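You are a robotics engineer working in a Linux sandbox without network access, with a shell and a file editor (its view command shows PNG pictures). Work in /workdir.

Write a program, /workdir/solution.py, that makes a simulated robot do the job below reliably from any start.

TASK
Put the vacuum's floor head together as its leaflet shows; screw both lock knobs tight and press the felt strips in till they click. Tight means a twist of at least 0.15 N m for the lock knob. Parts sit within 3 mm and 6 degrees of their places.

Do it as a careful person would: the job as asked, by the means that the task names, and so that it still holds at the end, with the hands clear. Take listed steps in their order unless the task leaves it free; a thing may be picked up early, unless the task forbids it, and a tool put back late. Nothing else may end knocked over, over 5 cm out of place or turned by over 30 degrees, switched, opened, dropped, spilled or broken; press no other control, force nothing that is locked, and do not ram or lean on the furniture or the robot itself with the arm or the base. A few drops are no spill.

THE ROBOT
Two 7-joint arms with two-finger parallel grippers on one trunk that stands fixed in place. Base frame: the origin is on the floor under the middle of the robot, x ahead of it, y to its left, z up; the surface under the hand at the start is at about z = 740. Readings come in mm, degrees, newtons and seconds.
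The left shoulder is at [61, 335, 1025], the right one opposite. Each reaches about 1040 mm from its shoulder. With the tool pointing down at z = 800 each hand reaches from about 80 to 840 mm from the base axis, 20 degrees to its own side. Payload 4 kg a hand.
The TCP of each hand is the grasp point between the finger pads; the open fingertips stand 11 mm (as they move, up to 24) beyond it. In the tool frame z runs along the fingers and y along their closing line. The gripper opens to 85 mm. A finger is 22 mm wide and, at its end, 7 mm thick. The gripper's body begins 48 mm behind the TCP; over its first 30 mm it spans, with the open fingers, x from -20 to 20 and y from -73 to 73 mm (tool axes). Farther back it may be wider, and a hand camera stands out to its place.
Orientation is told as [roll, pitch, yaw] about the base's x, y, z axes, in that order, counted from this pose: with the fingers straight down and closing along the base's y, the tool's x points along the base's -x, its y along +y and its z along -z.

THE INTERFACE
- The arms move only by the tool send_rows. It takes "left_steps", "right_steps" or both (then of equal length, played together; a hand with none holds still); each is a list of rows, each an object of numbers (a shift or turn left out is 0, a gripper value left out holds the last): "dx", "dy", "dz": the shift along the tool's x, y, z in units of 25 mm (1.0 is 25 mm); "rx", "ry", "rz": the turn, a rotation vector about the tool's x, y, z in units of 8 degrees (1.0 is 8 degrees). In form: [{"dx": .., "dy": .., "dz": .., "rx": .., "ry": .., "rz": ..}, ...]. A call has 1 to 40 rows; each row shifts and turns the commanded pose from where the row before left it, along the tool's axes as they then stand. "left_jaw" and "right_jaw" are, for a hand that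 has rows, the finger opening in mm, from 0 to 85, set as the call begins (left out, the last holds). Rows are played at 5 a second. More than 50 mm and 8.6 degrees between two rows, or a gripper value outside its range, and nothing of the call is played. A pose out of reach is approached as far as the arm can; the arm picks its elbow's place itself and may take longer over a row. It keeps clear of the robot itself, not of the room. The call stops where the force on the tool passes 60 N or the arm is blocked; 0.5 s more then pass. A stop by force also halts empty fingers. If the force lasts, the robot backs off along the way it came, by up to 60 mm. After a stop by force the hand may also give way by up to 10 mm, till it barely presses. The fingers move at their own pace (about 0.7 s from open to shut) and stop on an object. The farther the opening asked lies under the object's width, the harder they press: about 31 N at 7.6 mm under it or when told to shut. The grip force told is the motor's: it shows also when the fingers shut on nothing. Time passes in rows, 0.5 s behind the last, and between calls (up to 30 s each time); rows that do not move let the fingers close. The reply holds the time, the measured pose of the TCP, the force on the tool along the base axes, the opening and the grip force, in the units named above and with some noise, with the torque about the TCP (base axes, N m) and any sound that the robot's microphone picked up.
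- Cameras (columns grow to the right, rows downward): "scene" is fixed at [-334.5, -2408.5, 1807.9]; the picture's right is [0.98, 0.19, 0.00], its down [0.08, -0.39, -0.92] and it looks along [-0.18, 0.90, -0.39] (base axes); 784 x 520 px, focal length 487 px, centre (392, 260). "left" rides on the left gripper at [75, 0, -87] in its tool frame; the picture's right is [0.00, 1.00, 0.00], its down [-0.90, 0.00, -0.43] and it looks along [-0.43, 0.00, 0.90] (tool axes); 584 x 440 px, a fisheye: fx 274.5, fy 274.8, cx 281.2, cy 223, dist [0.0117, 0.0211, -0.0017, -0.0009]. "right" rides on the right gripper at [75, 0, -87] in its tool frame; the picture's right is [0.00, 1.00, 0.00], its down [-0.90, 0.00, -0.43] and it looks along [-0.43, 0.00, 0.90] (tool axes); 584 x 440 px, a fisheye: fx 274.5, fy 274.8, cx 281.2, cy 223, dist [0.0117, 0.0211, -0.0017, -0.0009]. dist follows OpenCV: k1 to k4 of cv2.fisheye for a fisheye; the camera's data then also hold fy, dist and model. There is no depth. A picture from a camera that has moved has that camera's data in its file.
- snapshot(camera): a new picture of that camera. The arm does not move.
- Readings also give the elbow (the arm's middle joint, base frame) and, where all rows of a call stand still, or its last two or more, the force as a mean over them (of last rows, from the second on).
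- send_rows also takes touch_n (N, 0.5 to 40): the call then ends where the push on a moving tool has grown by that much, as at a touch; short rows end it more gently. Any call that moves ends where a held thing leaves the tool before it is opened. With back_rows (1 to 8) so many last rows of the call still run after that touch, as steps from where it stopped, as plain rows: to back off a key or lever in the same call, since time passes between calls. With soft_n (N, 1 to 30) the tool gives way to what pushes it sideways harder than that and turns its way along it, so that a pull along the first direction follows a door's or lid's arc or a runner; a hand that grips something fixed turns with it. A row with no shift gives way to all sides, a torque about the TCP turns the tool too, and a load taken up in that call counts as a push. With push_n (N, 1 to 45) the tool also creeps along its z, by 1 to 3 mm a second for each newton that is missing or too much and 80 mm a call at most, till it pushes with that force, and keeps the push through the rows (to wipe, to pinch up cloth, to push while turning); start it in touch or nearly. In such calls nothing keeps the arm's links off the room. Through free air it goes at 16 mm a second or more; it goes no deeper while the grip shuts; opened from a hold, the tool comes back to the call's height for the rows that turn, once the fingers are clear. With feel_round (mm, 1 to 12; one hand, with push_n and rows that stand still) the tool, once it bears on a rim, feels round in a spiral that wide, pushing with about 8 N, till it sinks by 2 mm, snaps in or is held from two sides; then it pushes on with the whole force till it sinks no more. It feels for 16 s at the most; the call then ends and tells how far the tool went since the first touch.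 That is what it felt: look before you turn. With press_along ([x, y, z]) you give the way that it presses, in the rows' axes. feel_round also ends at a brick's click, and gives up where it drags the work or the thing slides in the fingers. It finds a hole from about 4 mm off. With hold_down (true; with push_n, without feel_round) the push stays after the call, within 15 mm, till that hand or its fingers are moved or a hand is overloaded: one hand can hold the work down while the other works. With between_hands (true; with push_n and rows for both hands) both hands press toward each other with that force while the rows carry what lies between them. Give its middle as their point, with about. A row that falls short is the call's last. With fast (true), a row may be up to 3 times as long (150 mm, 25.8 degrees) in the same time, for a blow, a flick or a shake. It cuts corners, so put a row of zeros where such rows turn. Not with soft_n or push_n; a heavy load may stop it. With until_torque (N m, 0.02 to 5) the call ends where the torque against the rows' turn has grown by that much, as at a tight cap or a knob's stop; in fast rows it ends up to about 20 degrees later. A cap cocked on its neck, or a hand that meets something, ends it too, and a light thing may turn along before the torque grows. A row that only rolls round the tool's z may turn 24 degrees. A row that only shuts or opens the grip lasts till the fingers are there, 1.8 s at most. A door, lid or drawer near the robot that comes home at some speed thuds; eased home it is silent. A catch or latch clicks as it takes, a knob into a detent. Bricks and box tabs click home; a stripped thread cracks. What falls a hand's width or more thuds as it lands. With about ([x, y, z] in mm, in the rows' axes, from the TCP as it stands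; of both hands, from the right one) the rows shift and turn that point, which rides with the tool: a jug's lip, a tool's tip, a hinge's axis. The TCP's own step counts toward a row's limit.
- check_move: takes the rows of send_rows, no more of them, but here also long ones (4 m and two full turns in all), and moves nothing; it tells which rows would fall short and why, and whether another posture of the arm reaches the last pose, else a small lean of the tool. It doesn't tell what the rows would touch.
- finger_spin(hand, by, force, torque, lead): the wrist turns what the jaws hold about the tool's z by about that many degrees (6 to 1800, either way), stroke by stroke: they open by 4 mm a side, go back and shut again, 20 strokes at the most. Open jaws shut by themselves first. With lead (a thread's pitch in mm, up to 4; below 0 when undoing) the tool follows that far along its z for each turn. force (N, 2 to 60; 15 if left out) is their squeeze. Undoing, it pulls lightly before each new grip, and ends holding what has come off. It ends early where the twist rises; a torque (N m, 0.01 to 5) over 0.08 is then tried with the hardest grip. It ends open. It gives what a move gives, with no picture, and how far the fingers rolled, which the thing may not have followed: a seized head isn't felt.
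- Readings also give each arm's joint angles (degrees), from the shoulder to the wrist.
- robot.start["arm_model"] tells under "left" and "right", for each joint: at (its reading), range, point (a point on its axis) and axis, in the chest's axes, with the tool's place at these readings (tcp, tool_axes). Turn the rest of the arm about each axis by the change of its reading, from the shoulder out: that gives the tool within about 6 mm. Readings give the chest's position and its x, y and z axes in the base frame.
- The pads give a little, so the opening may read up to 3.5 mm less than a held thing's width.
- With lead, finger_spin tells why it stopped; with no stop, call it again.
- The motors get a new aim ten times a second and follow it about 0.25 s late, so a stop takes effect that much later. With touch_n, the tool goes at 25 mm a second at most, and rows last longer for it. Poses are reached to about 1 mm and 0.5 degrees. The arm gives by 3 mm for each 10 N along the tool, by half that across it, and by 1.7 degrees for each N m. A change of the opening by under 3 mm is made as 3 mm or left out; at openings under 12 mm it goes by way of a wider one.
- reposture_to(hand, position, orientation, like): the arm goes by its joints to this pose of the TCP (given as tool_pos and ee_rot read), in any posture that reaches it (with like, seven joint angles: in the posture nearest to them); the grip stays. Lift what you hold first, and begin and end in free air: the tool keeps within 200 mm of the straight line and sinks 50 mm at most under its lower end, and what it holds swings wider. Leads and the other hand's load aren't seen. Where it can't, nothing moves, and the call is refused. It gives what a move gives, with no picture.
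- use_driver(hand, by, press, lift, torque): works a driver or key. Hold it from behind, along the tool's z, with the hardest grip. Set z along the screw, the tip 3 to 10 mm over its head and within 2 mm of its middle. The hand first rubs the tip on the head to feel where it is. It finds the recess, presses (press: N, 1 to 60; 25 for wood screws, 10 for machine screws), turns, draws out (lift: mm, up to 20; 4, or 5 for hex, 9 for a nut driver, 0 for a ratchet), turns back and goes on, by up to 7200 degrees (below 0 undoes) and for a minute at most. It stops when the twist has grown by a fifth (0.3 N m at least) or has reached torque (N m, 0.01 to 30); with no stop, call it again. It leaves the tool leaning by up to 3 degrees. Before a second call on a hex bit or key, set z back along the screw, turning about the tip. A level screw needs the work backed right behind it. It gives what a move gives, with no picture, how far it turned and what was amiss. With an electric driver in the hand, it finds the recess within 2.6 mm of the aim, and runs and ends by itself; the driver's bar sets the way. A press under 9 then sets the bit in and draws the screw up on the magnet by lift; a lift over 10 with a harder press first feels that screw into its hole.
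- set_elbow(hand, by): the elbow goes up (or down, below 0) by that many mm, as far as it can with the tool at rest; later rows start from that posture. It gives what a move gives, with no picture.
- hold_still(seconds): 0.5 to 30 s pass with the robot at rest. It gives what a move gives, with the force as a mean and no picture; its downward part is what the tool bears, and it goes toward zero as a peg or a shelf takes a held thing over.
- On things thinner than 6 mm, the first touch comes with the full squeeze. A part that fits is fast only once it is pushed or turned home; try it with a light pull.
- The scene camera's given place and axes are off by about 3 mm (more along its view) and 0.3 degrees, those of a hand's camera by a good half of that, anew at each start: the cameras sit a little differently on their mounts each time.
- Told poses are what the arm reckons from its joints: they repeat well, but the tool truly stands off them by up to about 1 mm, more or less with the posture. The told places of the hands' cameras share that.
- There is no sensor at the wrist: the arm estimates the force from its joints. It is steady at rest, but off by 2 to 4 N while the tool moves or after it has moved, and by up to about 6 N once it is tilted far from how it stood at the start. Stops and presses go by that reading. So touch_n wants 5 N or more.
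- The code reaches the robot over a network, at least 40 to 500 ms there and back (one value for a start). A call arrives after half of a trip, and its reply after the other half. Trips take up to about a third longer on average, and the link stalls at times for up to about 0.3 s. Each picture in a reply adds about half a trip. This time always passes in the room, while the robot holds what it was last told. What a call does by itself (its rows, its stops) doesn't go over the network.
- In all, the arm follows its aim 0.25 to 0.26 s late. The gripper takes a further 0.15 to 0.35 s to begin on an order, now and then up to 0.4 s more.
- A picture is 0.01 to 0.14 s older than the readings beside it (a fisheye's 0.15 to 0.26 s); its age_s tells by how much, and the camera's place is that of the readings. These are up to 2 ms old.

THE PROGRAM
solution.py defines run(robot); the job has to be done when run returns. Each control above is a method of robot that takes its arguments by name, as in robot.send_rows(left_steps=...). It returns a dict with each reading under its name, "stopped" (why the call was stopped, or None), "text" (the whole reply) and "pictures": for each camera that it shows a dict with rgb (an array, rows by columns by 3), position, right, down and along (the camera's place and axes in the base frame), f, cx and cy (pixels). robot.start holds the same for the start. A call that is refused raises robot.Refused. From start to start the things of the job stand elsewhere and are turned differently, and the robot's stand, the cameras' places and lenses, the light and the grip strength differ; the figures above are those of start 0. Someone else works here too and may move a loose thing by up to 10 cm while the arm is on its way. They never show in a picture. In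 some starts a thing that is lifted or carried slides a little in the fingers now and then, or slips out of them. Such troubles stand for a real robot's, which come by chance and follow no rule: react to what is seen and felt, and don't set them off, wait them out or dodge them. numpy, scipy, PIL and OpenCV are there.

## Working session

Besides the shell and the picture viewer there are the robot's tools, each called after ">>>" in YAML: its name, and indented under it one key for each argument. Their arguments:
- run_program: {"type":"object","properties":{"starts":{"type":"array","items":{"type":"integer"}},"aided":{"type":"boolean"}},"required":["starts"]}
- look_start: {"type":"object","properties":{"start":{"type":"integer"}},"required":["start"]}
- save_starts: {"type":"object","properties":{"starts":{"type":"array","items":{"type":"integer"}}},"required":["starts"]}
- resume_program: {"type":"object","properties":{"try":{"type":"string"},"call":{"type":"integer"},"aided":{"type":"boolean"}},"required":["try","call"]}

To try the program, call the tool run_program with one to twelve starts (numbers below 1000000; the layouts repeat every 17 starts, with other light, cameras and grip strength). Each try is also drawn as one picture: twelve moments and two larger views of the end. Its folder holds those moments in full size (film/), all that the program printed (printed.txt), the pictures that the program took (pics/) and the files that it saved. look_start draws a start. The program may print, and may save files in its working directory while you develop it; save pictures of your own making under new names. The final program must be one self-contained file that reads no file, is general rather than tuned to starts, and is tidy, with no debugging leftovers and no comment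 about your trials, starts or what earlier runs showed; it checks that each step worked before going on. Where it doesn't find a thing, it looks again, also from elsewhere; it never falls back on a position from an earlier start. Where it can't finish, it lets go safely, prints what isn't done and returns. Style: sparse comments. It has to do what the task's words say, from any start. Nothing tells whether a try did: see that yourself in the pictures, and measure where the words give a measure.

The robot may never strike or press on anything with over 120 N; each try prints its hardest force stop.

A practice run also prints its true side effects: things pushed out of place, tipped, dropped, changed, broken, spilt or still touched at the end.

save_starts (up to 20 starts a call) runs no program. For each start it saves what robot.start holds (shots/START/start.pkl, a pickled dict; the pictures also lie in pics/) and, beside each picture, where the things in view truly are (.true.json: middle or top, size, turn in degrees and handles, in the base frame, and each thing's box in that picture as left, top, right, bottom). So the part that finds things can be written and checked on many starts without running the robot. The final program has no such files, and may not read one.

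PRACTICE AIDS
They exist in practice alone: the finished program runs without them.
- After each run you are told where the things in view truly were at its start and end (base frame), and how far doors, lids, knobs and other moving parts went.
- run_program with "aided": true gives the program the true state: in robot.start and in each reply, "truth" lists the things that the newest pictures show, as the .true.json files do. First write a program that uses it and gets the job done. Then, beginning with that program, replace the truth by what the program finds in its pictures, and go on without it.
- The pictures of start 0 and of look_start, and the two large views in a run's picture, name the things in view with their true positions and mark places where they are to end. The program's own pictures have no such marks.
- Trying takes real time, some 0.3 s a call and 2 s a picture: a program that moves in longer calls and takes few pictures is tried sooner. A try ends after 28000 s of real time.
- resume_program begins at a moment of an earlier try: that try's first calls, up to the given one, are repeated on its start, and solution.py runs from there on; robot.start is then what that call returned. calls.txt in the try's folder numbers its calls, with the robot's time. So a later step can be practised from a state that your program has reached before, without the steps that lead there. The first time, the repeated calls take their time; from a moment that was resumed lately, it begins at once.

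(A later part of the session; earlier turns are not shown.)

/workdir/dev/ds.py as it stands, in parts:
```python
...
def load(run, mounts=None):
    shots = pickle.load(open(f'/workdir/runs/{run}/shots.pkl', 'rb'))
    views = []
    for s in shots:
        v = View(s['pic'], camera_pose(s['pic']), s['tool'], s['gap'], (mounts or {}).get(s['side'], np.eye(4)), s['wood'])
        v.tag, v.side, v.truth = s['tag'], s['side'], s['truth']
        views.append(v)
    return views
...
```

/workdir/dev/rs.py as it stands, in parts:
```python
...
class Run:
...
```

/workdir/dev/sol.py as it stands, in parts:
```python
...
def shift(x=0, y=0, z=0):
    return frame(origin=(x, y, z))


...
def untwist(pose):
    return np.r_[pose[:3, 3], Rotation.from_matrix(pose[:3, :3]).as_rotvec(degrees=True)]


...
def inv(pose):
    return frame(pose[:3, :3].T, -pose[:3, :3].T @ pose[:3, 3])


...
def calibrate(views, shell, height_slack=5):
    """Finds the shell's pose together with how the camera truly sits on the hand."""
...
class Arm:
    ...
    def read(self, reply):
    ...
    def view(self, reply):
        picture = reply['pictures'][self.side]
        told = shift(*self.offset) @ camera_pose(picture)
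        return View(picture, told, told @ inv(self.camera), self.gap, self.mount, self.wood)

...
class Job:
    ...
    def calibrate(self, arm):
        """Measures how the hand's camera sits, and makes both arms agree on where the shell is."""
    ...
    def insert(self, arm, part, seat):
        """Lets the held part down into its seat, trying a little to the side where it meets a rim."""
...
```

>>> run_program:
  starts: [91,79,75,80,87,101,85,88]
  aided: true

```text
start 91: the program ran to its end; ended at 1762 s after 855 calls; force stops 0; side effects: none; picture: runs/020_start91/film.png
truly, at the start (base frame, mm): bearing block middle [276.0, 231.0, 757.0], turned 73.0 degrees; front roller middle [332.0, -185.0, 769.0], turned -90.0 degrees; rear wheel middle [412.0, -185.0, 776.0], turned -90.0 degrees; bearing block middle [298.0, 192.0, 766.0], turned 65.0 degrees; front roller middle [332.0, -250.0, 769.0], turned -90.0 degrees; rear wheel middle [412.0, -250.0, 776.0], turned -90.0 degrees; brush motor middle [484.0, -276.0, 759.0], turned -18.0 degrees; idler gear middle [332.0, -320.0, 769.0], turned -90.0 degrees; brush roll middle [567.0, -268.0, 773.0], turned -90.0 degrees; suction throat middle [647.0, -332.0, 763.0], turned 22.0 degrees; sole plate middle [501.0, 288.0, 769.0], turned -90.0 degrees; lock knob middle [458.0, 238.0, 755.0], turned 164.0 degrees; felt strip middle [351.0, 233.0, 754.0], turned -109.0 degrees; lock knob middle [298.0, -80.0, 755.0], turned 111.0 degrees; felt strip middle [272.0, 391.0, 746.0], turned -89.0 degrees; floor head shell middle [490.0, 10.0, 778.0], turned -90.0 degrees
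truly, at the end (base frame, mm): bearing block middle [433.0, 120.0, 772.0], turned 89.0 degrees; front roller middle [401.0, 81.0, 788.0], turned -91.0 degrees; rear wheel middle [539.0, 46.0, 786.0], turned -91.0 degrees; front roller middle [398.0, -59.0, 788.0], turned -91.0 degrees; rear wheel middle [539.0, -30.0, 786.0], turned -91.0 degrees; brush roll middle [431.0, 11.0, 778.0], turned -91.0 degrees; sole plate middle [476.0, 9.0, 797.0], turned -91.0 degrees; lock knob middle [499.0, 109.0, 801.0], turned -134.0 degrees; felt strip middle [465.0, -49.0, 800.0], turned 89.0 degrees; lock knob middle [495.0, -91.0, 801.0], turned 63.0 degrees; felt strip middle [467.0, 67.0, 800.0], turned -91.0 degrees; new impeller middle [539.0, -770.0, 752.0], turned -90.0 degrees

start 79: the program ran to its end; ended at 1575 s after 802 calls; force stops 0; side effects: none; picture: runs/020_start79/film.png
truly, at the start (base frame, mm): bearing block middle [452.0, -71.0, 766.0], turned 110.0 degrees; front roller middle [482.0, -185.0, 769.0], turned -90.0 degrees; rear wheel middle [562.0, -185.0, 776.0], turned -90.0 degrees; bearing block middle [508.0, 377.0, 766.0], turned 128.0 degrees; front roller middle [482.0, -250.0, 769.0], turned -90.0 degrees; rear wheel middle [562.0, -250.0, 776.0], turned -90.0 degrees; brush motor middle [504.0, -409.0, 756.0], turned -43.0 degrees; idler gear middle [482.0, -320.0, 769.0], turned -90.0 degrees; brush roll middle [717.0, -268.0, 773.0], turned -90.0 degrees; suction throat middle [616.0, -350.0, 766.0], turned -111.0 degrees; sole plate middle [651.0, 288.0, 769.0], turned -90.0 degrees; lock knob middle [455.0, 18.0, 755.0], turned -117.0 degrees; felt strip middle [534.0, 252.0, 754.0], turned 51.0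 degrees; lock knob middle [420.0, -325.0, 746.0], turned 26.0 degrees; felt strip middle [496.0, 124.0, 754.0], turned 57.0 degrees; floor head shell middle [640.0, 10.0, 778.0], turned -90.0 degrees
truly, at the end (base frame, mm): front roller middle [549.0, 81.0, 788.0], turned -91.0 degrees; rear wheel middle [688.0, 47.0, 786.0], turned -91.0 degrees; front roller middle [547.0, -59.0, 788.0], turned -90.0 degrees; rear wheel middle [687.0, -29.0, 786.0], turned -91.0 degrees; brush roll middle [580.0, 11.0, 778.0], turned -91.0 degrees; suction throat middle [631.0, 10.0, 772.0], turned -91.0 degrees; sole plate middle [625.0, 9.0, 797.0], turned -91.0 degrees; lock knob middle [647.0, 110.0, 801.0], turned 179.0 degrees; felt strip middle [616.0, 68.0, 800.0], turned 89.0 degrees; lock knob middle [644.0, -90.0, 801.0], turned 110.0 degrees; felt strip middle [615.0, -48.0, 800.0], turned 89.0 degrees

start 75: the program ran to its end; ended at 1575 s after 783 calls; force stops 0; side effects: none; picture: runs/020_start75/film.png
truly, at the start (base frame, mm): bearing block middle [432.0, 351.0, 766.0], turned 164.0 degrees; front roller middle [432.0, -135.0, 769.0], turned -90.0 degrees; rear wheel middle [512.0, -135.0, 776.0], turned -90.0 degrees; bearing block middle [412.0, -94.0, 766.0], turned 81.0 degrees; front roller middle [432.0, -200.0, 769.0], turned -90.0 degrees; rear wheel middle [512.0, -200.0, 776.0], turned -90.0 degrees; brush motor middle [521.0, -330.0, 759.0], turned -80.0 degrees; idler gear middle [432.0, -270.0, 769.0], turned -90.0 degrees; brush roll middle [667.0, -218.0, 773.0], turned -90.0 degrees; suction throat middle [578.0, -319.0, 766.0], turned -2.0 degrees; sole plate middle [601.0, 338.0, 769.0], turned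 -90.0 degrees; lock knob middle [488.0, 358.0, 755.0], turned -5.0 degrees; felt strip middle [424.0, 182.0, 754.0], turned -42.0 degrees; lock knob middle [579.0, -226.0, 755.0], turned 89.0 degrees; felt strip middle [443.0, 445.0, 754.0], turned 54.0 degrees; floor head shell middle [590.0, 60.0, 778.0], turned -90.0 degrees
truly, at the end (base frame, mm): bearing block middle [529.0, 166.0, 772.0], turned 91.0 degrees; front roller middle [497.0, 125.0, 788.0], turned -90.0 degrees; rear wheel middle [638.0, 94.0, 786.0], turned -89.0 degrees; front roller middle [499.0, -14.0, 788.0], turned -90.0 degrees; rear wheel middle [638.0, 18.0, 786.0], turned -90.0 degrees; brush roll middle [530.0, 56.0, 778.0], turned -89.0 degrees; suction throat middle [581.0, 56.0, 772.0], turned -89.0 degrees; sole plate middle [574.0, 55.0, 797.0], turned -90.0 degrees; lock knob middle [595.0, 156.0, 801.0], turned -103.0 degrees; felt strip middle [565.0, -3.0, 800.0], turned -90.0 degrees; lock knob middle [597.0, -44.0, 801.0], turned 152.0 degrees; felt strip middle [564.0, 113.0, 800.0], turned 91.0 degrees

start 80: the program ran to its end; ended at 1682 s after 772 calls; force stops 0; side effects: none; picture: runs/020_start80/film.png
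truly, at the start (base frame, mm): bearing block middle [329.0, -127.0, 757.0], turned 17.0 degrees; front roller middle [382.0, -185.0, 769.0], turned -90.0 degrees; rear wheel middle [462.0, -185.0, 776.0], turned -90.0 degrees; bearing block middle [397.0, -144.0, 766.0], turned 110.0 degrees; front roller middle [382.0, -250.0, 769.0], turned -90.0 degrees; rear wheel middle [462.0, -250.0, 776.0], turned -90.0 degrees; brush motor middle [488.0, -366.0, 759.0], turned -56.0 degrees; idler gear middle [382.0, -320.0, 769.0], turned -90.0 degrees; brush roll middle [617.0, -268.0, 773.0], turned -90.0 degrees; suction throat middle [549.0, -297.0, 766.0], turned -8.0 degrees; sole plate middle [551.0, 288.0, 769.0], turned -90.0 degrees; lock knob middle [412.0, 281.0, 755.0], turned -28.0 degrees; felt strip middle [393.0, 92.0, 754.0], turned -98.0 degrees; lock knob middle [427.0, 184.0, 755.0], turned 36.0 degrees; felt strip middle [370.0, 374.0, 754.0], turned 50.0 degrees; floor head shell middle [540.0, 10.0, 778.0], turned -90.0 degrees
truly, at the end (base frame, mm): bearing block middle [482.0, 121.0, 772.0], turned -90.0 degrees; front roller middle [450.0, 81.0, 788.0], turned -90.0 degrees; rear wheel middle [589.0, 49.0, 786.0], turned -90.0 degrees; front roller middle [450.0, -60.0, 788.0], turned -90.0 degrees; rear wheel middle [589.0, -27.0, 786.0], turned -90.0 degrees; brush roll middle [482.0, 12.0, 778.0], turned -90.0 degrees; suction throat middle [532.0, 11.0, 772.0], turned -90.0 degrees; sole plate middle [526.0, 10.0, 797.0], turned -90.0 degrees; lock knob middle [548.0, 110.0, 801.0], turned -105.0 degrees; felt strip middle [516.0, -48.0, 800.0], turned -90.0 degrees; lock knob middle [548.0, -90.0, 801.0], turned -122.0 degrees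; felt strip middle [517.0, 68.0, 800.0], turned -90.0 degrees
Trying again: the left camera could not be calibrated

start 87: the program ran to its end; ended at 1981 s after 875 calls; force stops 0; side effects: none; picture: runs/020_start87/film.png
truly, at the start (base frame, mm): bearing block middle [376.0, 170.0, 757.0], turned 38.0 degrees; front roller middle [432.0, -135.0, 769.0], turned -90.0 degrees; rear wheel middle [512.0, -135.0, 776.0], turned -90.0 degrees; bearing block middle [358.0, 71.0, 746.0], turned 117.0 degrees; front roller middle [432.0, -200.0, 769.0], turned -90.0 degrees; rear wheel middle [512.0, -200.0, 776.0], turned -90.0 degrees; brush motor middle [598.0, -309.0, 759.0], turned -168.0 degrees; idler gear middle [432.0, -270.0, 769.0], turned -90.0 degrees; brush roll middle [667.0, -218.0, 773.0], turned -90.0 degrees; suction throat middle [396.0, -330.0, 766.0], turned -134.0 degrees; sole plate middle [601.0, 338.0, 769.0], turned -90.0 degrees; lock knob middle [416.0, -37.0, 755.0], turned -40.0 degrees; felt strip middle [416.0, 277.0, 754.0], turned 71.0 degrees; lock knob middle [396.0, -90.0, 755.0], turned -104.0 degrees; felt strip middle [674.0, 260.0, 754.0], turned -99.0 degrees; floor head shell middle [590.0, 60.0, 778.0], turned -90.0 degrees
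truly, at the end (base frame, mm): front roller middle [499.0, 128.0, 788.0], turned -91.0 degrees; rear wheel middle [639.0, 95.0, 786.0], turned -90.0 degrees; front roller middle [498.0, -12.0, 788.0], turned -90.0 degrees; rear wheel middle [639.0, 19.0, 786.0], turned -90.0 degrees; brush roll middle [531.0, 59.0, 778.0], turned -90.0 degrees; suction throat middle [582.0, 58.0, 772.0], turned -90.0 degrees; sole plate middle [576.0, 57.0, 797.0], turned -90.0 degrees; lock knob middle [597.0, 157.0, 801.0], turned -106.0 degrees; felt strip middle [566.0, 115.0, 800.0], turned 89.0 degrees; lock knob middle [596.0, -43.0, 801.0], turned -153.0 degrees; felt strip middle [566.0, -1.0, 800.0], turned 90.0 degrees
Trying again: the left hand did not get there: stopped in row 4 (left hand): the held thing left the tool; the commanded pose is now the measured one

start 101: the program ran to its end; ended at 1807 s after 918 calls; force stops 0; side effects: none; picture: runs/020_start101/film.png
truly, at the start (base frame, mm): bearing block middle [288.0, -96.0, 766.0], turned 101.0 degrees; front roller middle [282.0, -135.0, 769.0], turned -90.0 degrees; rear wheel middle [362.0, -135.0, 776.0], turned -90.0 degrees; bearing block middle [273.0, 28.0, 766.0], turned 104.0 degrees; front roller middle [282.0, -200.0, 769.0], turned -90.0 degrees; rear wheel middle [362.0, -200.0, 776.0], turned -90.0 degrees; brush motor middle [344.0, -246.0, 759.0], turned 10.0 degrees; idler gear middle [282.0, -270.0, 769.0], turned -90.0 degrees; brush roll middle [517.0, -218.0, 773.0], turned -90.0 degrees; suction throat middle [447.0, -221.0, 766.0], turned 163.0 degrees; sole plate middle [451.0, 338.0, 769.0], turned -90.0 degrees; lock knob middle [243.0, -93.0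, 755.0], turned 1.0 degrees; felt strip middle [218.0, 181.0, 746.0], turned -68.0 degrees; lock knob middle [233.0, -349.0, 751.0], turned 135.0 degrees; felt strip middle [333.0, 446.0, 754.0], turned -60.0 degrees; floor head shell middle [440.0, 60.0, 778.0], turned -90.0 degrees
truly, at the end (base frame, mm): front roller middle [354.0, 128.0, 788.0], turned -91.0 degrees; rear wheel middle [493.0, 94.0, 786.0], turned -91.0 degrees; bearing block middle [386.0, 167.0, 772.0], turned 89.0 degrees; front roller middle [351.0, -13.0, 788.0], turned -91.0 degrees; rear wheel middle [492.0, 17.0, 786.0], turned -91.0 degrees; brush roll middle [385.0, 58.0, 778.0], turned -91.0 degrees; sole plate middle [430.0, 56.0, 797.0], turned -91.0 degrees; lock knob middle [452.0, 156.0, 801.0], turned 78.0 degrees; felt strip middle [419.0, -2.0, 800.0], turned -91.0 degrees; lock knob middle [449.0, -44.0, 801.0], turned 14.0 degrees; felt strip middle [421.0, 114.0, 800.0], turned -91.0 degrees; new impeller middle [489.0, -720.0, 752.0], turned -90.0 degrees
Trying again: the suction throat is no longer where it was

start 85: the program ran to its end; ended at 1870 s after 904 calls; force stops 0; side effects: none; picture: runs/020_start85/film.png
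truly, at the start (base frame, mm): bearing block middle [322.0, 8.0, 766.0], turned -64.0 degrees; front roller middle [332.0, -85.0, 769.0], turned -90.0 degrees; rear wheel middle [412.0, -85.0, 776.0], turned -90.0 degrees; bearing block middle [319.0, -46.0, 766.0], turned 61.0 degrees; front roller middle [332.0, -150.0, 769.0], turned -90.0 degrees; rear wheel middle [412.0, -150.0, 776.0], turned -90.0 degrees; brush motor middle [464.0, -321.0, 754.0], turned -49.0 degrees; idler gear middle [332.0, -220.0, 769.0], turned -90.0 degrees; brush roll middle [567.0, -168.0, 773.0], turned -90.0 degrees; suction throat middle [349.0, -281.0, 766.0], turned 47.0 degrees; sole plate middle [501.0, 388.0, 769.0], turned -90.0 degrees; lock knob middle [476.0, -133.0, 755.0], turned 81.0 degrees; felt strip middle [283.0, 323.0, 752.0], turned -33.0 degrees; lock knob middle [280.0, -162.0, 748.0], turned 38.0 degrees; felt strip middle [362.0, 484.0, 754.0], turned -18.0 degrees; floor head shell middle [490.0, 110.0, 778.0], turned -90.0 degrees
truly, at the end (base frame, mm): bearing block middle [432.0, 220.0, 772.0], turned -90.0 degrees; front roller middle [400.0, 181.0, 788.0], turned -90.0 degrees; rear wheel middle [540.0, 149.0, 786.0], turned -90.0 degrees; front roller middle [400.0, 40.0, 788.0], turned -90.0 degrees; rear wheel middle [540.0, 73.0, 786.0], turned -91.0 degrees; brush roll middle [432.0, 111.0, 778.0], turned -90.0 degrees; sole plate middle [477.0, 111.0, 797.0], turned -90.0 degrees; lock knob middle [498.0, 210.0, 801.0], turned 95.0 degrees; felt strip middle [467.0, 53.0, 800.0], turned -91.0 degrees; lock knob middle [498.0, 10.0, 801.0], turned 3.0 degrees; felt strip middle [468.0, 169.0, 800.0], turned -91.0 degrees; new impeller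 middle [539.0, -670.0, 752.0], turned -90.0 degrees

start 88: the program ran to its end; ended at 1572 s after 791 calls; force stops 0; side effects: none; picture: runs/020_start88/film.png
truly, at the start (base frame, mm): bearing block middle [305.0, 96.0, 766.0], turned 103.0 degrees; front roller middle [332.0, -185.0, 769.0], turned -90.0 degrees; rear wheel middle [412.0, -185.0, 776.0], turned -90.0 degrees; bearing block middle [340.0, -10.0, 766.0], turned -134.0 degrees; front roller middle [332.0, -250.0, 769.0], turned -90.0 degrees; rear wheel middle [412.0, -250.0, 776.0], turned -90.0 degrees; brush motor middle [312.0, -131.0, 759.0], turned -157.0 degrees; idler gear middle [332.0, -320.0, 769.0], turned -90.0 degrees; brush roll middle [567.0, -268.0, 773.0], turned -90.0 degrees; suction throat middle [496.0, -290.0, 766.0], turned -114.0 degrees; sole plate middle [501.0, 288.0, 769.0], turned -90.0 degrees; lock knob middle [283.0, -193.0, 752.0], turned -24.0 degrees; felt strip middle [392.0, 276.0, 754.0], turned -61.0 degrees; lock knob middle [323.0, -382.0, 755.0], turned -47.0 degrees; felt strip middle [398.0, 381.0, 754.0], turned 75.0 degrees; floor head shell middle [490.0, 10.0, 778.0], turned -90.0 degrees
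truly, at the end (base frame, mm): bearing block middle [431.0, 121.0, 772.0], turned 89.0 degrees; front roller middle [399.0, 81.0, 788.0], turned -91.0 degrees; rear wheel middle [538.0, 48.0, 786.0], turned -91.0 degrees; front roller middle [396.0, -58.0, 788.0], turned -91.0 degrees; rear wheel middle [536.0, -28.0, 786.0], turned -91.0 degrees; brush roll middle [429.0, 12.0, 778.0], turned -91.0 degrees; sole plate middle [475.0, 11.0, 797.0], turned -91.0 degrees; lock knob middle [497.0, 110.0, 801.0], turned -3.0 degrees; felt strip middle [464.0, -47.0, 800.0], turned -91.0 degrees; lock knob middle [494.0, -90.0, 801.0], turned 20.0 degrees; felt strip middle [466.0, 69.0, 800.0], turned 89.0 degrees; new impeller middle [539.0, -770.0, 752.0], turned -90.0 degrees
```

```bash
cd /workdir/runs; for d in 020_*; do echo "== $d $(grep -c 'down (' $d/log.txt) downs, $(grep -c '==== GO' $d/log.txt) goes; $(tail -1 $d/log.txt)"; grep "TROUBLE\|REFUSED\|out of reach" $d/log.txt | cut -c1-170;  grep " spin " $d/log.txt | sed 's/the twist at the wrist rose to the torque asked for/TQ/; s/.*spin //; s/\.00 / /; s/\[ *[0-9.]* *[-0-9.]* */[/; s/  */ /g' | tr '\n' ';'; echo; done; head -12 020_start80/log.txt | cut -c1-220; grep -h "calibrated" 0{18,19,20}_*/log.txt | sed 's/.*\] \(0\.[0-9]*\) \([0-9]\) @.*/\1(\2)/' | tr '\n' ' '
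```

```text
== 020_start101 15 downs, 19 goes; #918 t1807 END real 2325
#121 t230 TROUBLE the suction throat is no longer where it was
720 [827. ] 826.90;720 [824.6 ] 824.90;720 [823.1 ] 822.90;12 TQ [823.2 ] 822.87;720 [828.8 ] 828.20;720 [826.9 ] 826.20;682 TQ [823.7 ] 824.31;
== 020_start75 19 downs, 15 goes; #783 t1575 END real 2156
720 [827.59] 825.99;720 [823.89] 823.99;720 [821.59] 821.99;1 TQ [821.79] 821.98;720 [825.6] 826.20;720 [823. ] 824.20;682 TQ [820.2] 822.31;
== 020_start79 17 downs, 16 goes; #802 t1574 END real 2087
720 [827.56] 825.86;720 [823.86] 823.86;720 [824.26] 821.86;1 TQ [821.16] 821.86;720 [826.7] 826.20;720 [823.9] 824.20;720 [822.4] 822.20;11 TQ [822.5] 822.17;
== 020_start80 15 downs, 15 goes; #772 t1682 END real 2146
720 [826.3] 825.50;720 [823. ] 823.50;720 [821.2] 821.50;11 TQ [821.1] 821.47;720 [826.4] 825.90;720 [824. ] 823.90;720 [823. ] 821.90;2 TQ [822. ] 821.89;
== 020_start85 20 downs, 18 goes; #904 t1870 END real 2422
720 [825.4] 825.80;720 [823.5] 823.80;720 [821. ] 821.80;2 TQ [821.1] 821.79;720 [827.6] 826.00;720 [823.2] 824.00;720 [821.9] 822.00;11 TQ [822.1] 821.97;
== 020_start87 15 downs, 18 goes; #875 t1981 END real 2410
#695 t1467 TROUBLE the left hand did not get there: stopped in row 4 (left hand): the held thing left the tool; the commanded pose is now the measured one
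720 [826.9] 825.40;720 [823.3] 823.40;720 [820.5] 821.40;12 TQ [820.8] 821.37;720 [826.4] 826.20;720 [825.1] 824.20;720 [821.7] 822.20;2 TQ [821.8] 822.19;
== 020_start88 15 downs, 16 goes; #791 t1572 END real 2080
720 [825.1 ] 825.70;720 [824.7 ] 823.70;720 [821.9 ] 821.70;1 TQ [822.1 ] 821.69;720 [826.4 ] 825.90;720 [824.4 ] 823.90;720 [822.8 ] 821.90;2 TQ [821.6 ] 821.89;
== 020_start91 15 downs, 18 goes; #855 t1762 END real 2288
720 [826.8] 824.80;720 [824.5] 822.80;720 [822.6] 820.80;12 TQ [820.9] 820.77;720 [827.8] 825.30;720 [825.6] 823.30;720 [822.8] 821.30;11 TQ [821.2] 821.27;
#57 t109 floor touch -0.30 [ 1.12  0.32 -2.26 -0.11 -0.31 -0.13] 0.80
#57 t109 calibrated left [ 1.14  0.19 -2.02 -0.11 -0.31 -0.13] [0. 0. 0.] 0.80 6 @[499.5  10.3 751. ] y0.1 err[0.49 0.4  0.01] dyaw 0.1 tilt 0/0 true[540, 10, 778]
#110 t205 floor touch -0.41 [ 0.59  0.25  0.66 -0.04 -0.03  0.02] 0.74
#110 t205 calibrated right [ 0.6   0.09  0.98 -0.04 -0.03  0.01] [-0.18 -0.35 -0.31] 0.74 6 @[499.5  10.3 751. ] y0.1 err[0.49 0.4  0.01] dyaw 0.1 tilt 0/0 true[540, 10, 778]
#134 t242 candidate idler gear @[ 382.2 -320.2  769. ] y0.8 err[ 0.22 -0.23  0.03] dyaw 0.8 tilt 0/15 true[382, -320, 769] (0.83 0.73 542.35)
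#134 t242 candidate brush roll @[ 617.3 -268.2  772.7] y-0.0 err[ 0.26 -0.23 -0.35] dyaw -0.0 tilt 0/11 true[617, -268, 773] (0.85 0.69 11334.67)
#134 t242 candidate rear wheel @[ 461.9 -184.9  775.4] y-1.0 err[-0.12  0.15 -0.56] dyaw -1.0 tilt 0/10 true[462, -185, 776] (0.42 0.64 3788.00)
#134 t242 candidate rear wheel @[ 461.9 -250.4  776.1] y-0.1 err[-0.13 -0.35  0.09] dyaw -0.1 tilt 0/10 true[462, -250, 776] (0.56 0.69 2992.78)
#134 t242 candidate front roller @[ 381.7 -185.2  768.1] y1.6 err[-0.26 -0.21 -0.89] dyaw 1.6 tilt 0/15 true[382, -185, 769] (0.80 0.75 1350.92)
#134 t242 candidate front roller @[ 382.2 -250.6  768.8] y-0.5 err[ 0.17 -0.61 -0.18] dyaw -0.5 tilt 0/15 true[382, -250, 769] (0.85 0.76 1076.67)
#134 t242 candidate sole plate @[524.6 288.4 763.9] y0.1 err[0.62 0.4  0.92] dyaw 0.1 tilt 0/0 true[551, 288, 769] (0.90 0.84 81648.39)
#134 t242 candidate suction throat @[ 549.5 -297.4  749.4] y82.8 err[ 0.47 -0.36  0.8 ] dyaw 0.8 tilt 0/0 true[549, -297, 766] (0.81 0.84 10644.47)
0.71(6) 0.79(6) 0.65(6) 0.75(6) 0.79(6) 0.77(6) 0.80(6) 0.78(6) 0.79(6) 0.66(6) 0.66(6) 0.78(6) 0.80(6) 0.74(6) 0.69(6) 0.74(6) 0.78(6) 0.80(6) 0.80(6) 0.75(6) 0.78(6) 0.83(6) 0.75(6) 0.78(6) 0.73(6) 0.77(6) 0.80(6) 0.74(6) 0.71(6) 0.72(6) 0.79(6) 0.74(6) 0.82(6) 0.78(6) 0.82(6) 0.77(6) 0.74(6) 0.77(6) 0.80(6) 0.74(6) 0.71(6) 0.78(6) 0.77(6) 0.76(6) 0.77(6) 0.75(6) 0.80(6) 0.73(6) 
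```

```bash
cd /workdir/dev; cat > /tmp/t.py <<'EOF'
import sys; sys.path.insert(0,'/workdir/dev')
from rs import *
r=Run('020_start80'); cs=sorted(r.shots)[:14]; print(cs)
for c in cs[::6]: print(c, None if r.shots[c]['shell'] is None else untwist(r.shots[c]['shell']))
vs=[r.view(c) for c in cs[:6]]; sh=r.shots[cs[0]]['shell']
for n in ((0,0,0),(2,2,0),(-2,-2,0)):
    s,m,sup=calibrate(vs,sh@shift(*n)); print(untwist(s),untwist(m),sup)
EOF
python3 /tmp/t.py; for d in ../runs/0{18,19,20}_*; do python3 - $d <<'EOF'
import sys,pickle,numpy as np
sys.path.insert(0,'/workdir/dev')
from sol import *
np.set_printoptions(precision=1,suppress=True)
s=pickle.load(open(sys.argv[1]+'/shots.pkl','rb'))
a=[x['shell'] for x in s if x['shell'] is not None]
print(sys.argv[1][-7:], untwist(inv(a[min(10,len(a)-1)])@a[0])[[0,1,2,5]], s[0]['call'], end=' | ')
EOF
done
```

```text
[5, 9, 13, 17, 21, 25, 29, 33, 37, 41, 45, 49, 53, 61]
5 [ 520.97   26.    752.43   -0.     -0.   -137.68]
29 [ 520.97   26.    752.43   -0.     -0.   -137.68]
53 [500.34   9.82 749.98   0.     0.     0.1 ]
[ 520.84   25.72  753.23   -0.01    0.02 -137.22] [-0.37  0.24  0.67  0.01  0.02  0.01] 0.14170167033553768
[ 521.2    23.39  752.64   -0.02   -0.01 -137.12] [ 0.17 -0.16  0.88 -0.01 -0.    0.  ] 0.14405410381120365
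[ 521.29   28.56  753.41    0.01   -0.   -137.1 ] [-0.19  0.13  0.5  -0.01 -0.01 -0.01] 0.14015292613021735
start68 [-0.   1.4  1.8  0.1] 5 | start69 [ 2.5 -1.5 -2.9 -0.4] 5 | start70 [-0.7 -1.3  1.7  0.1] 5 | start74 [-1.9 -0.4  2.6 -0. ] 5 | start76 [-1.   0.   2.6  0. ] 6 | start77 [ 2.8  2.1 -4.4 -0.2] 5 | start81 [-0.7 -0.   2.7 -0. ] 5 | start84 [-0.9 -3.1  2.2  0.1] 5 | start71 [ 1.7 -1.9 -1.  -0.4] 5 | start72 [-1.3  0.6 -0.5 -0. ] 8 | start73 [ 0.9  1.  -0.6  0.1] 5 | start78 [ 0.4 -0.1 -3.6 -0.1] 5 | start79 [-3.8 -0.1  4.7  0.1] 5 | start82 [-0.4  0.8  3.7 -0.1] 5 | start83 [ 1.  -0.   0.8  0.1] 6 | start91 [-2.8  0.7  2.7  0. ] 5 | tart101 [ 1.3 -1.3 -3.   0.1] 5 | start75 [-1.2  0.3 -1.5 -0. ] 5 | start79 [-3.7 -0.3  4.5  0.1] 5 | start80 [  20.7   16.1    2.4 -137.8] 5 | start85 [-2.1 -0.5  3.  -0.1] 5 | start87 [ 0.3  1.3 -0.6 -0.1] 5 | start88 [ 0.2 -1.5  0.4  0. ] 5 | start91 [-2.8  0.7  3.   0. ] 5 | 
```

```bash
cd /workdir/dev; python3 -c "import pyflakes" 2>&1; python3 -c "import pycodestyle" 2>&1; cat > build.py <<'EOF'
import sys, glob, re
parts=sorted(glob.glob('/workdir/dev/src/[0-9]*.py'))
txt=''.join(open(p).read() for p in parts).rstrip()+'\n'
open('/workdir/dev/sol.py','w').write(txt)
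final=re.sub(r'(?m)^ +(note|checkpoint)\(.*\n','',txt)
open('/workdir/dev/final.py','w').write(final)
for extra in sys.argv[1:]: txt+='\n\n'+open(extra).read()
open('/workdir/solution.py','w').write(txt if sys.argv[1:] else final)
EOF
cat > lint.py <<'EOF'
import ast,re,collections
src=open('/workdir/dev/final.py').read(); tree=ast.parse(src)
for i,l in enumerate(src.split('\n'),1):
    if len(l)>120: print('long',i,len(l),l.strip()[:70])
words=collections.Counter(re.findall(r'\w+',src))
for n in ast.walk(tree):
    if isinstance(n,(ast.FunctionDef,ast.ClassDef)) and words[n.name]<2 and not n.name.startswith('__'): print('unused def',n.name)
    if isinstance(n,ast.FunctionDef):
        loads={x.id for x in ast.walk(n) if isinstance(x,ast.Name) and isinstance(x.ctx,ast.Load)}
        stores={x.id for x in ast.walk(n) if isinstance(x,ast.Name) and isinstance(x.ctx,ast.Store)}|{a.arg for a in n.args.args}
        for s in stores-loads-{'_'}: print('unused var',n.name,s)
attrs={x.attr for x in ast.walk(tree) if isinstance(x,ast.Attribute) and isinstance(x.ctx,ast.Load)}
for x in ast.walk(tree):
    if isinstance(x,ast.Attribute) and isinstance(x.ctx,ast.Store) and x.attr not in attrs: print('unused attr',x.attr)
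for n in tree.body:
    if isinstance(n,ast.Assign):
        for x in ast.walk(n.targets[0]):
            if isinstance(x,ast.Name) and words[x.id]<2: print('unused global',x.id)
    if isinstance(n,(ast.Import,ast.ImportFrom)):
        for a in n.names:
            if words[(a.asname or a.name)]<2: print('unused import',a.name)
print(len(src.split('\n')),'lines')
EOF
python3 build.py; python3 lint.py
```

```text
Traceback (most recent call last):
  File "<string>", line 1, in <module>
    import pyflakes
ModuleNotFoundError: No module named 'pyflakes'
Traceback (most recent call last):
  File "<string>", line 1, in <module>
    import pycodestyle
ModuleNotFoundError: No module named 'pycodestyle'
long 168 129 self.corners = (self.middles[:, None] + self.halves[:, None] * list(it
long 787 125 for ups, flat, count in [([up], True, 3) for up in FACES] + [(DIRECTIO
long 1089 121 for yaw, (x, y, z) in itertools.product((230, 150, 300), ((280, 600, 1
long 1170 122 tool = frame(np.c_[np.cross(grip.axis, along), grip.axis, along], grip
long 1216 123 return np.array([p for p, _ in options]), np.array([c for _, c in opti
long 1262 127 costs = np.where((strain < 1) & (steep < steepest), costs + 1.5 * stra
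long 1293 122 place_cost, k = min((cost + crowding(clearance(tool, hold.width + 4, o
long 1492 122 views = self.views(arm, [(apply(self.shell, (10, 0, 27)), arm.out * ro
long 1663 124 return variants(part.shape, self.board @ CRADLES[part.shape][0] if par
long 1677 122 """A plan that stands the part up; else one that lays it so that this 
long 1692 126 onward = [best_plan(self.arm_costs(), Body(shape, pose), holds(shape),
long 1926 127 choices += [self.upright_poses(part, places, costs), (put_at(part.shap
long 1931 128 for k in sorted(np.argsort(costs)[:30], key=lambda k: costs[k] + crowd
long 1956 124 return min(loose, key=lambda part: (-part.goes, np.inf if part.pose is
unused var large_findings floor
unused def run
unused var _ring self
unused var lift support
2000 lines
```

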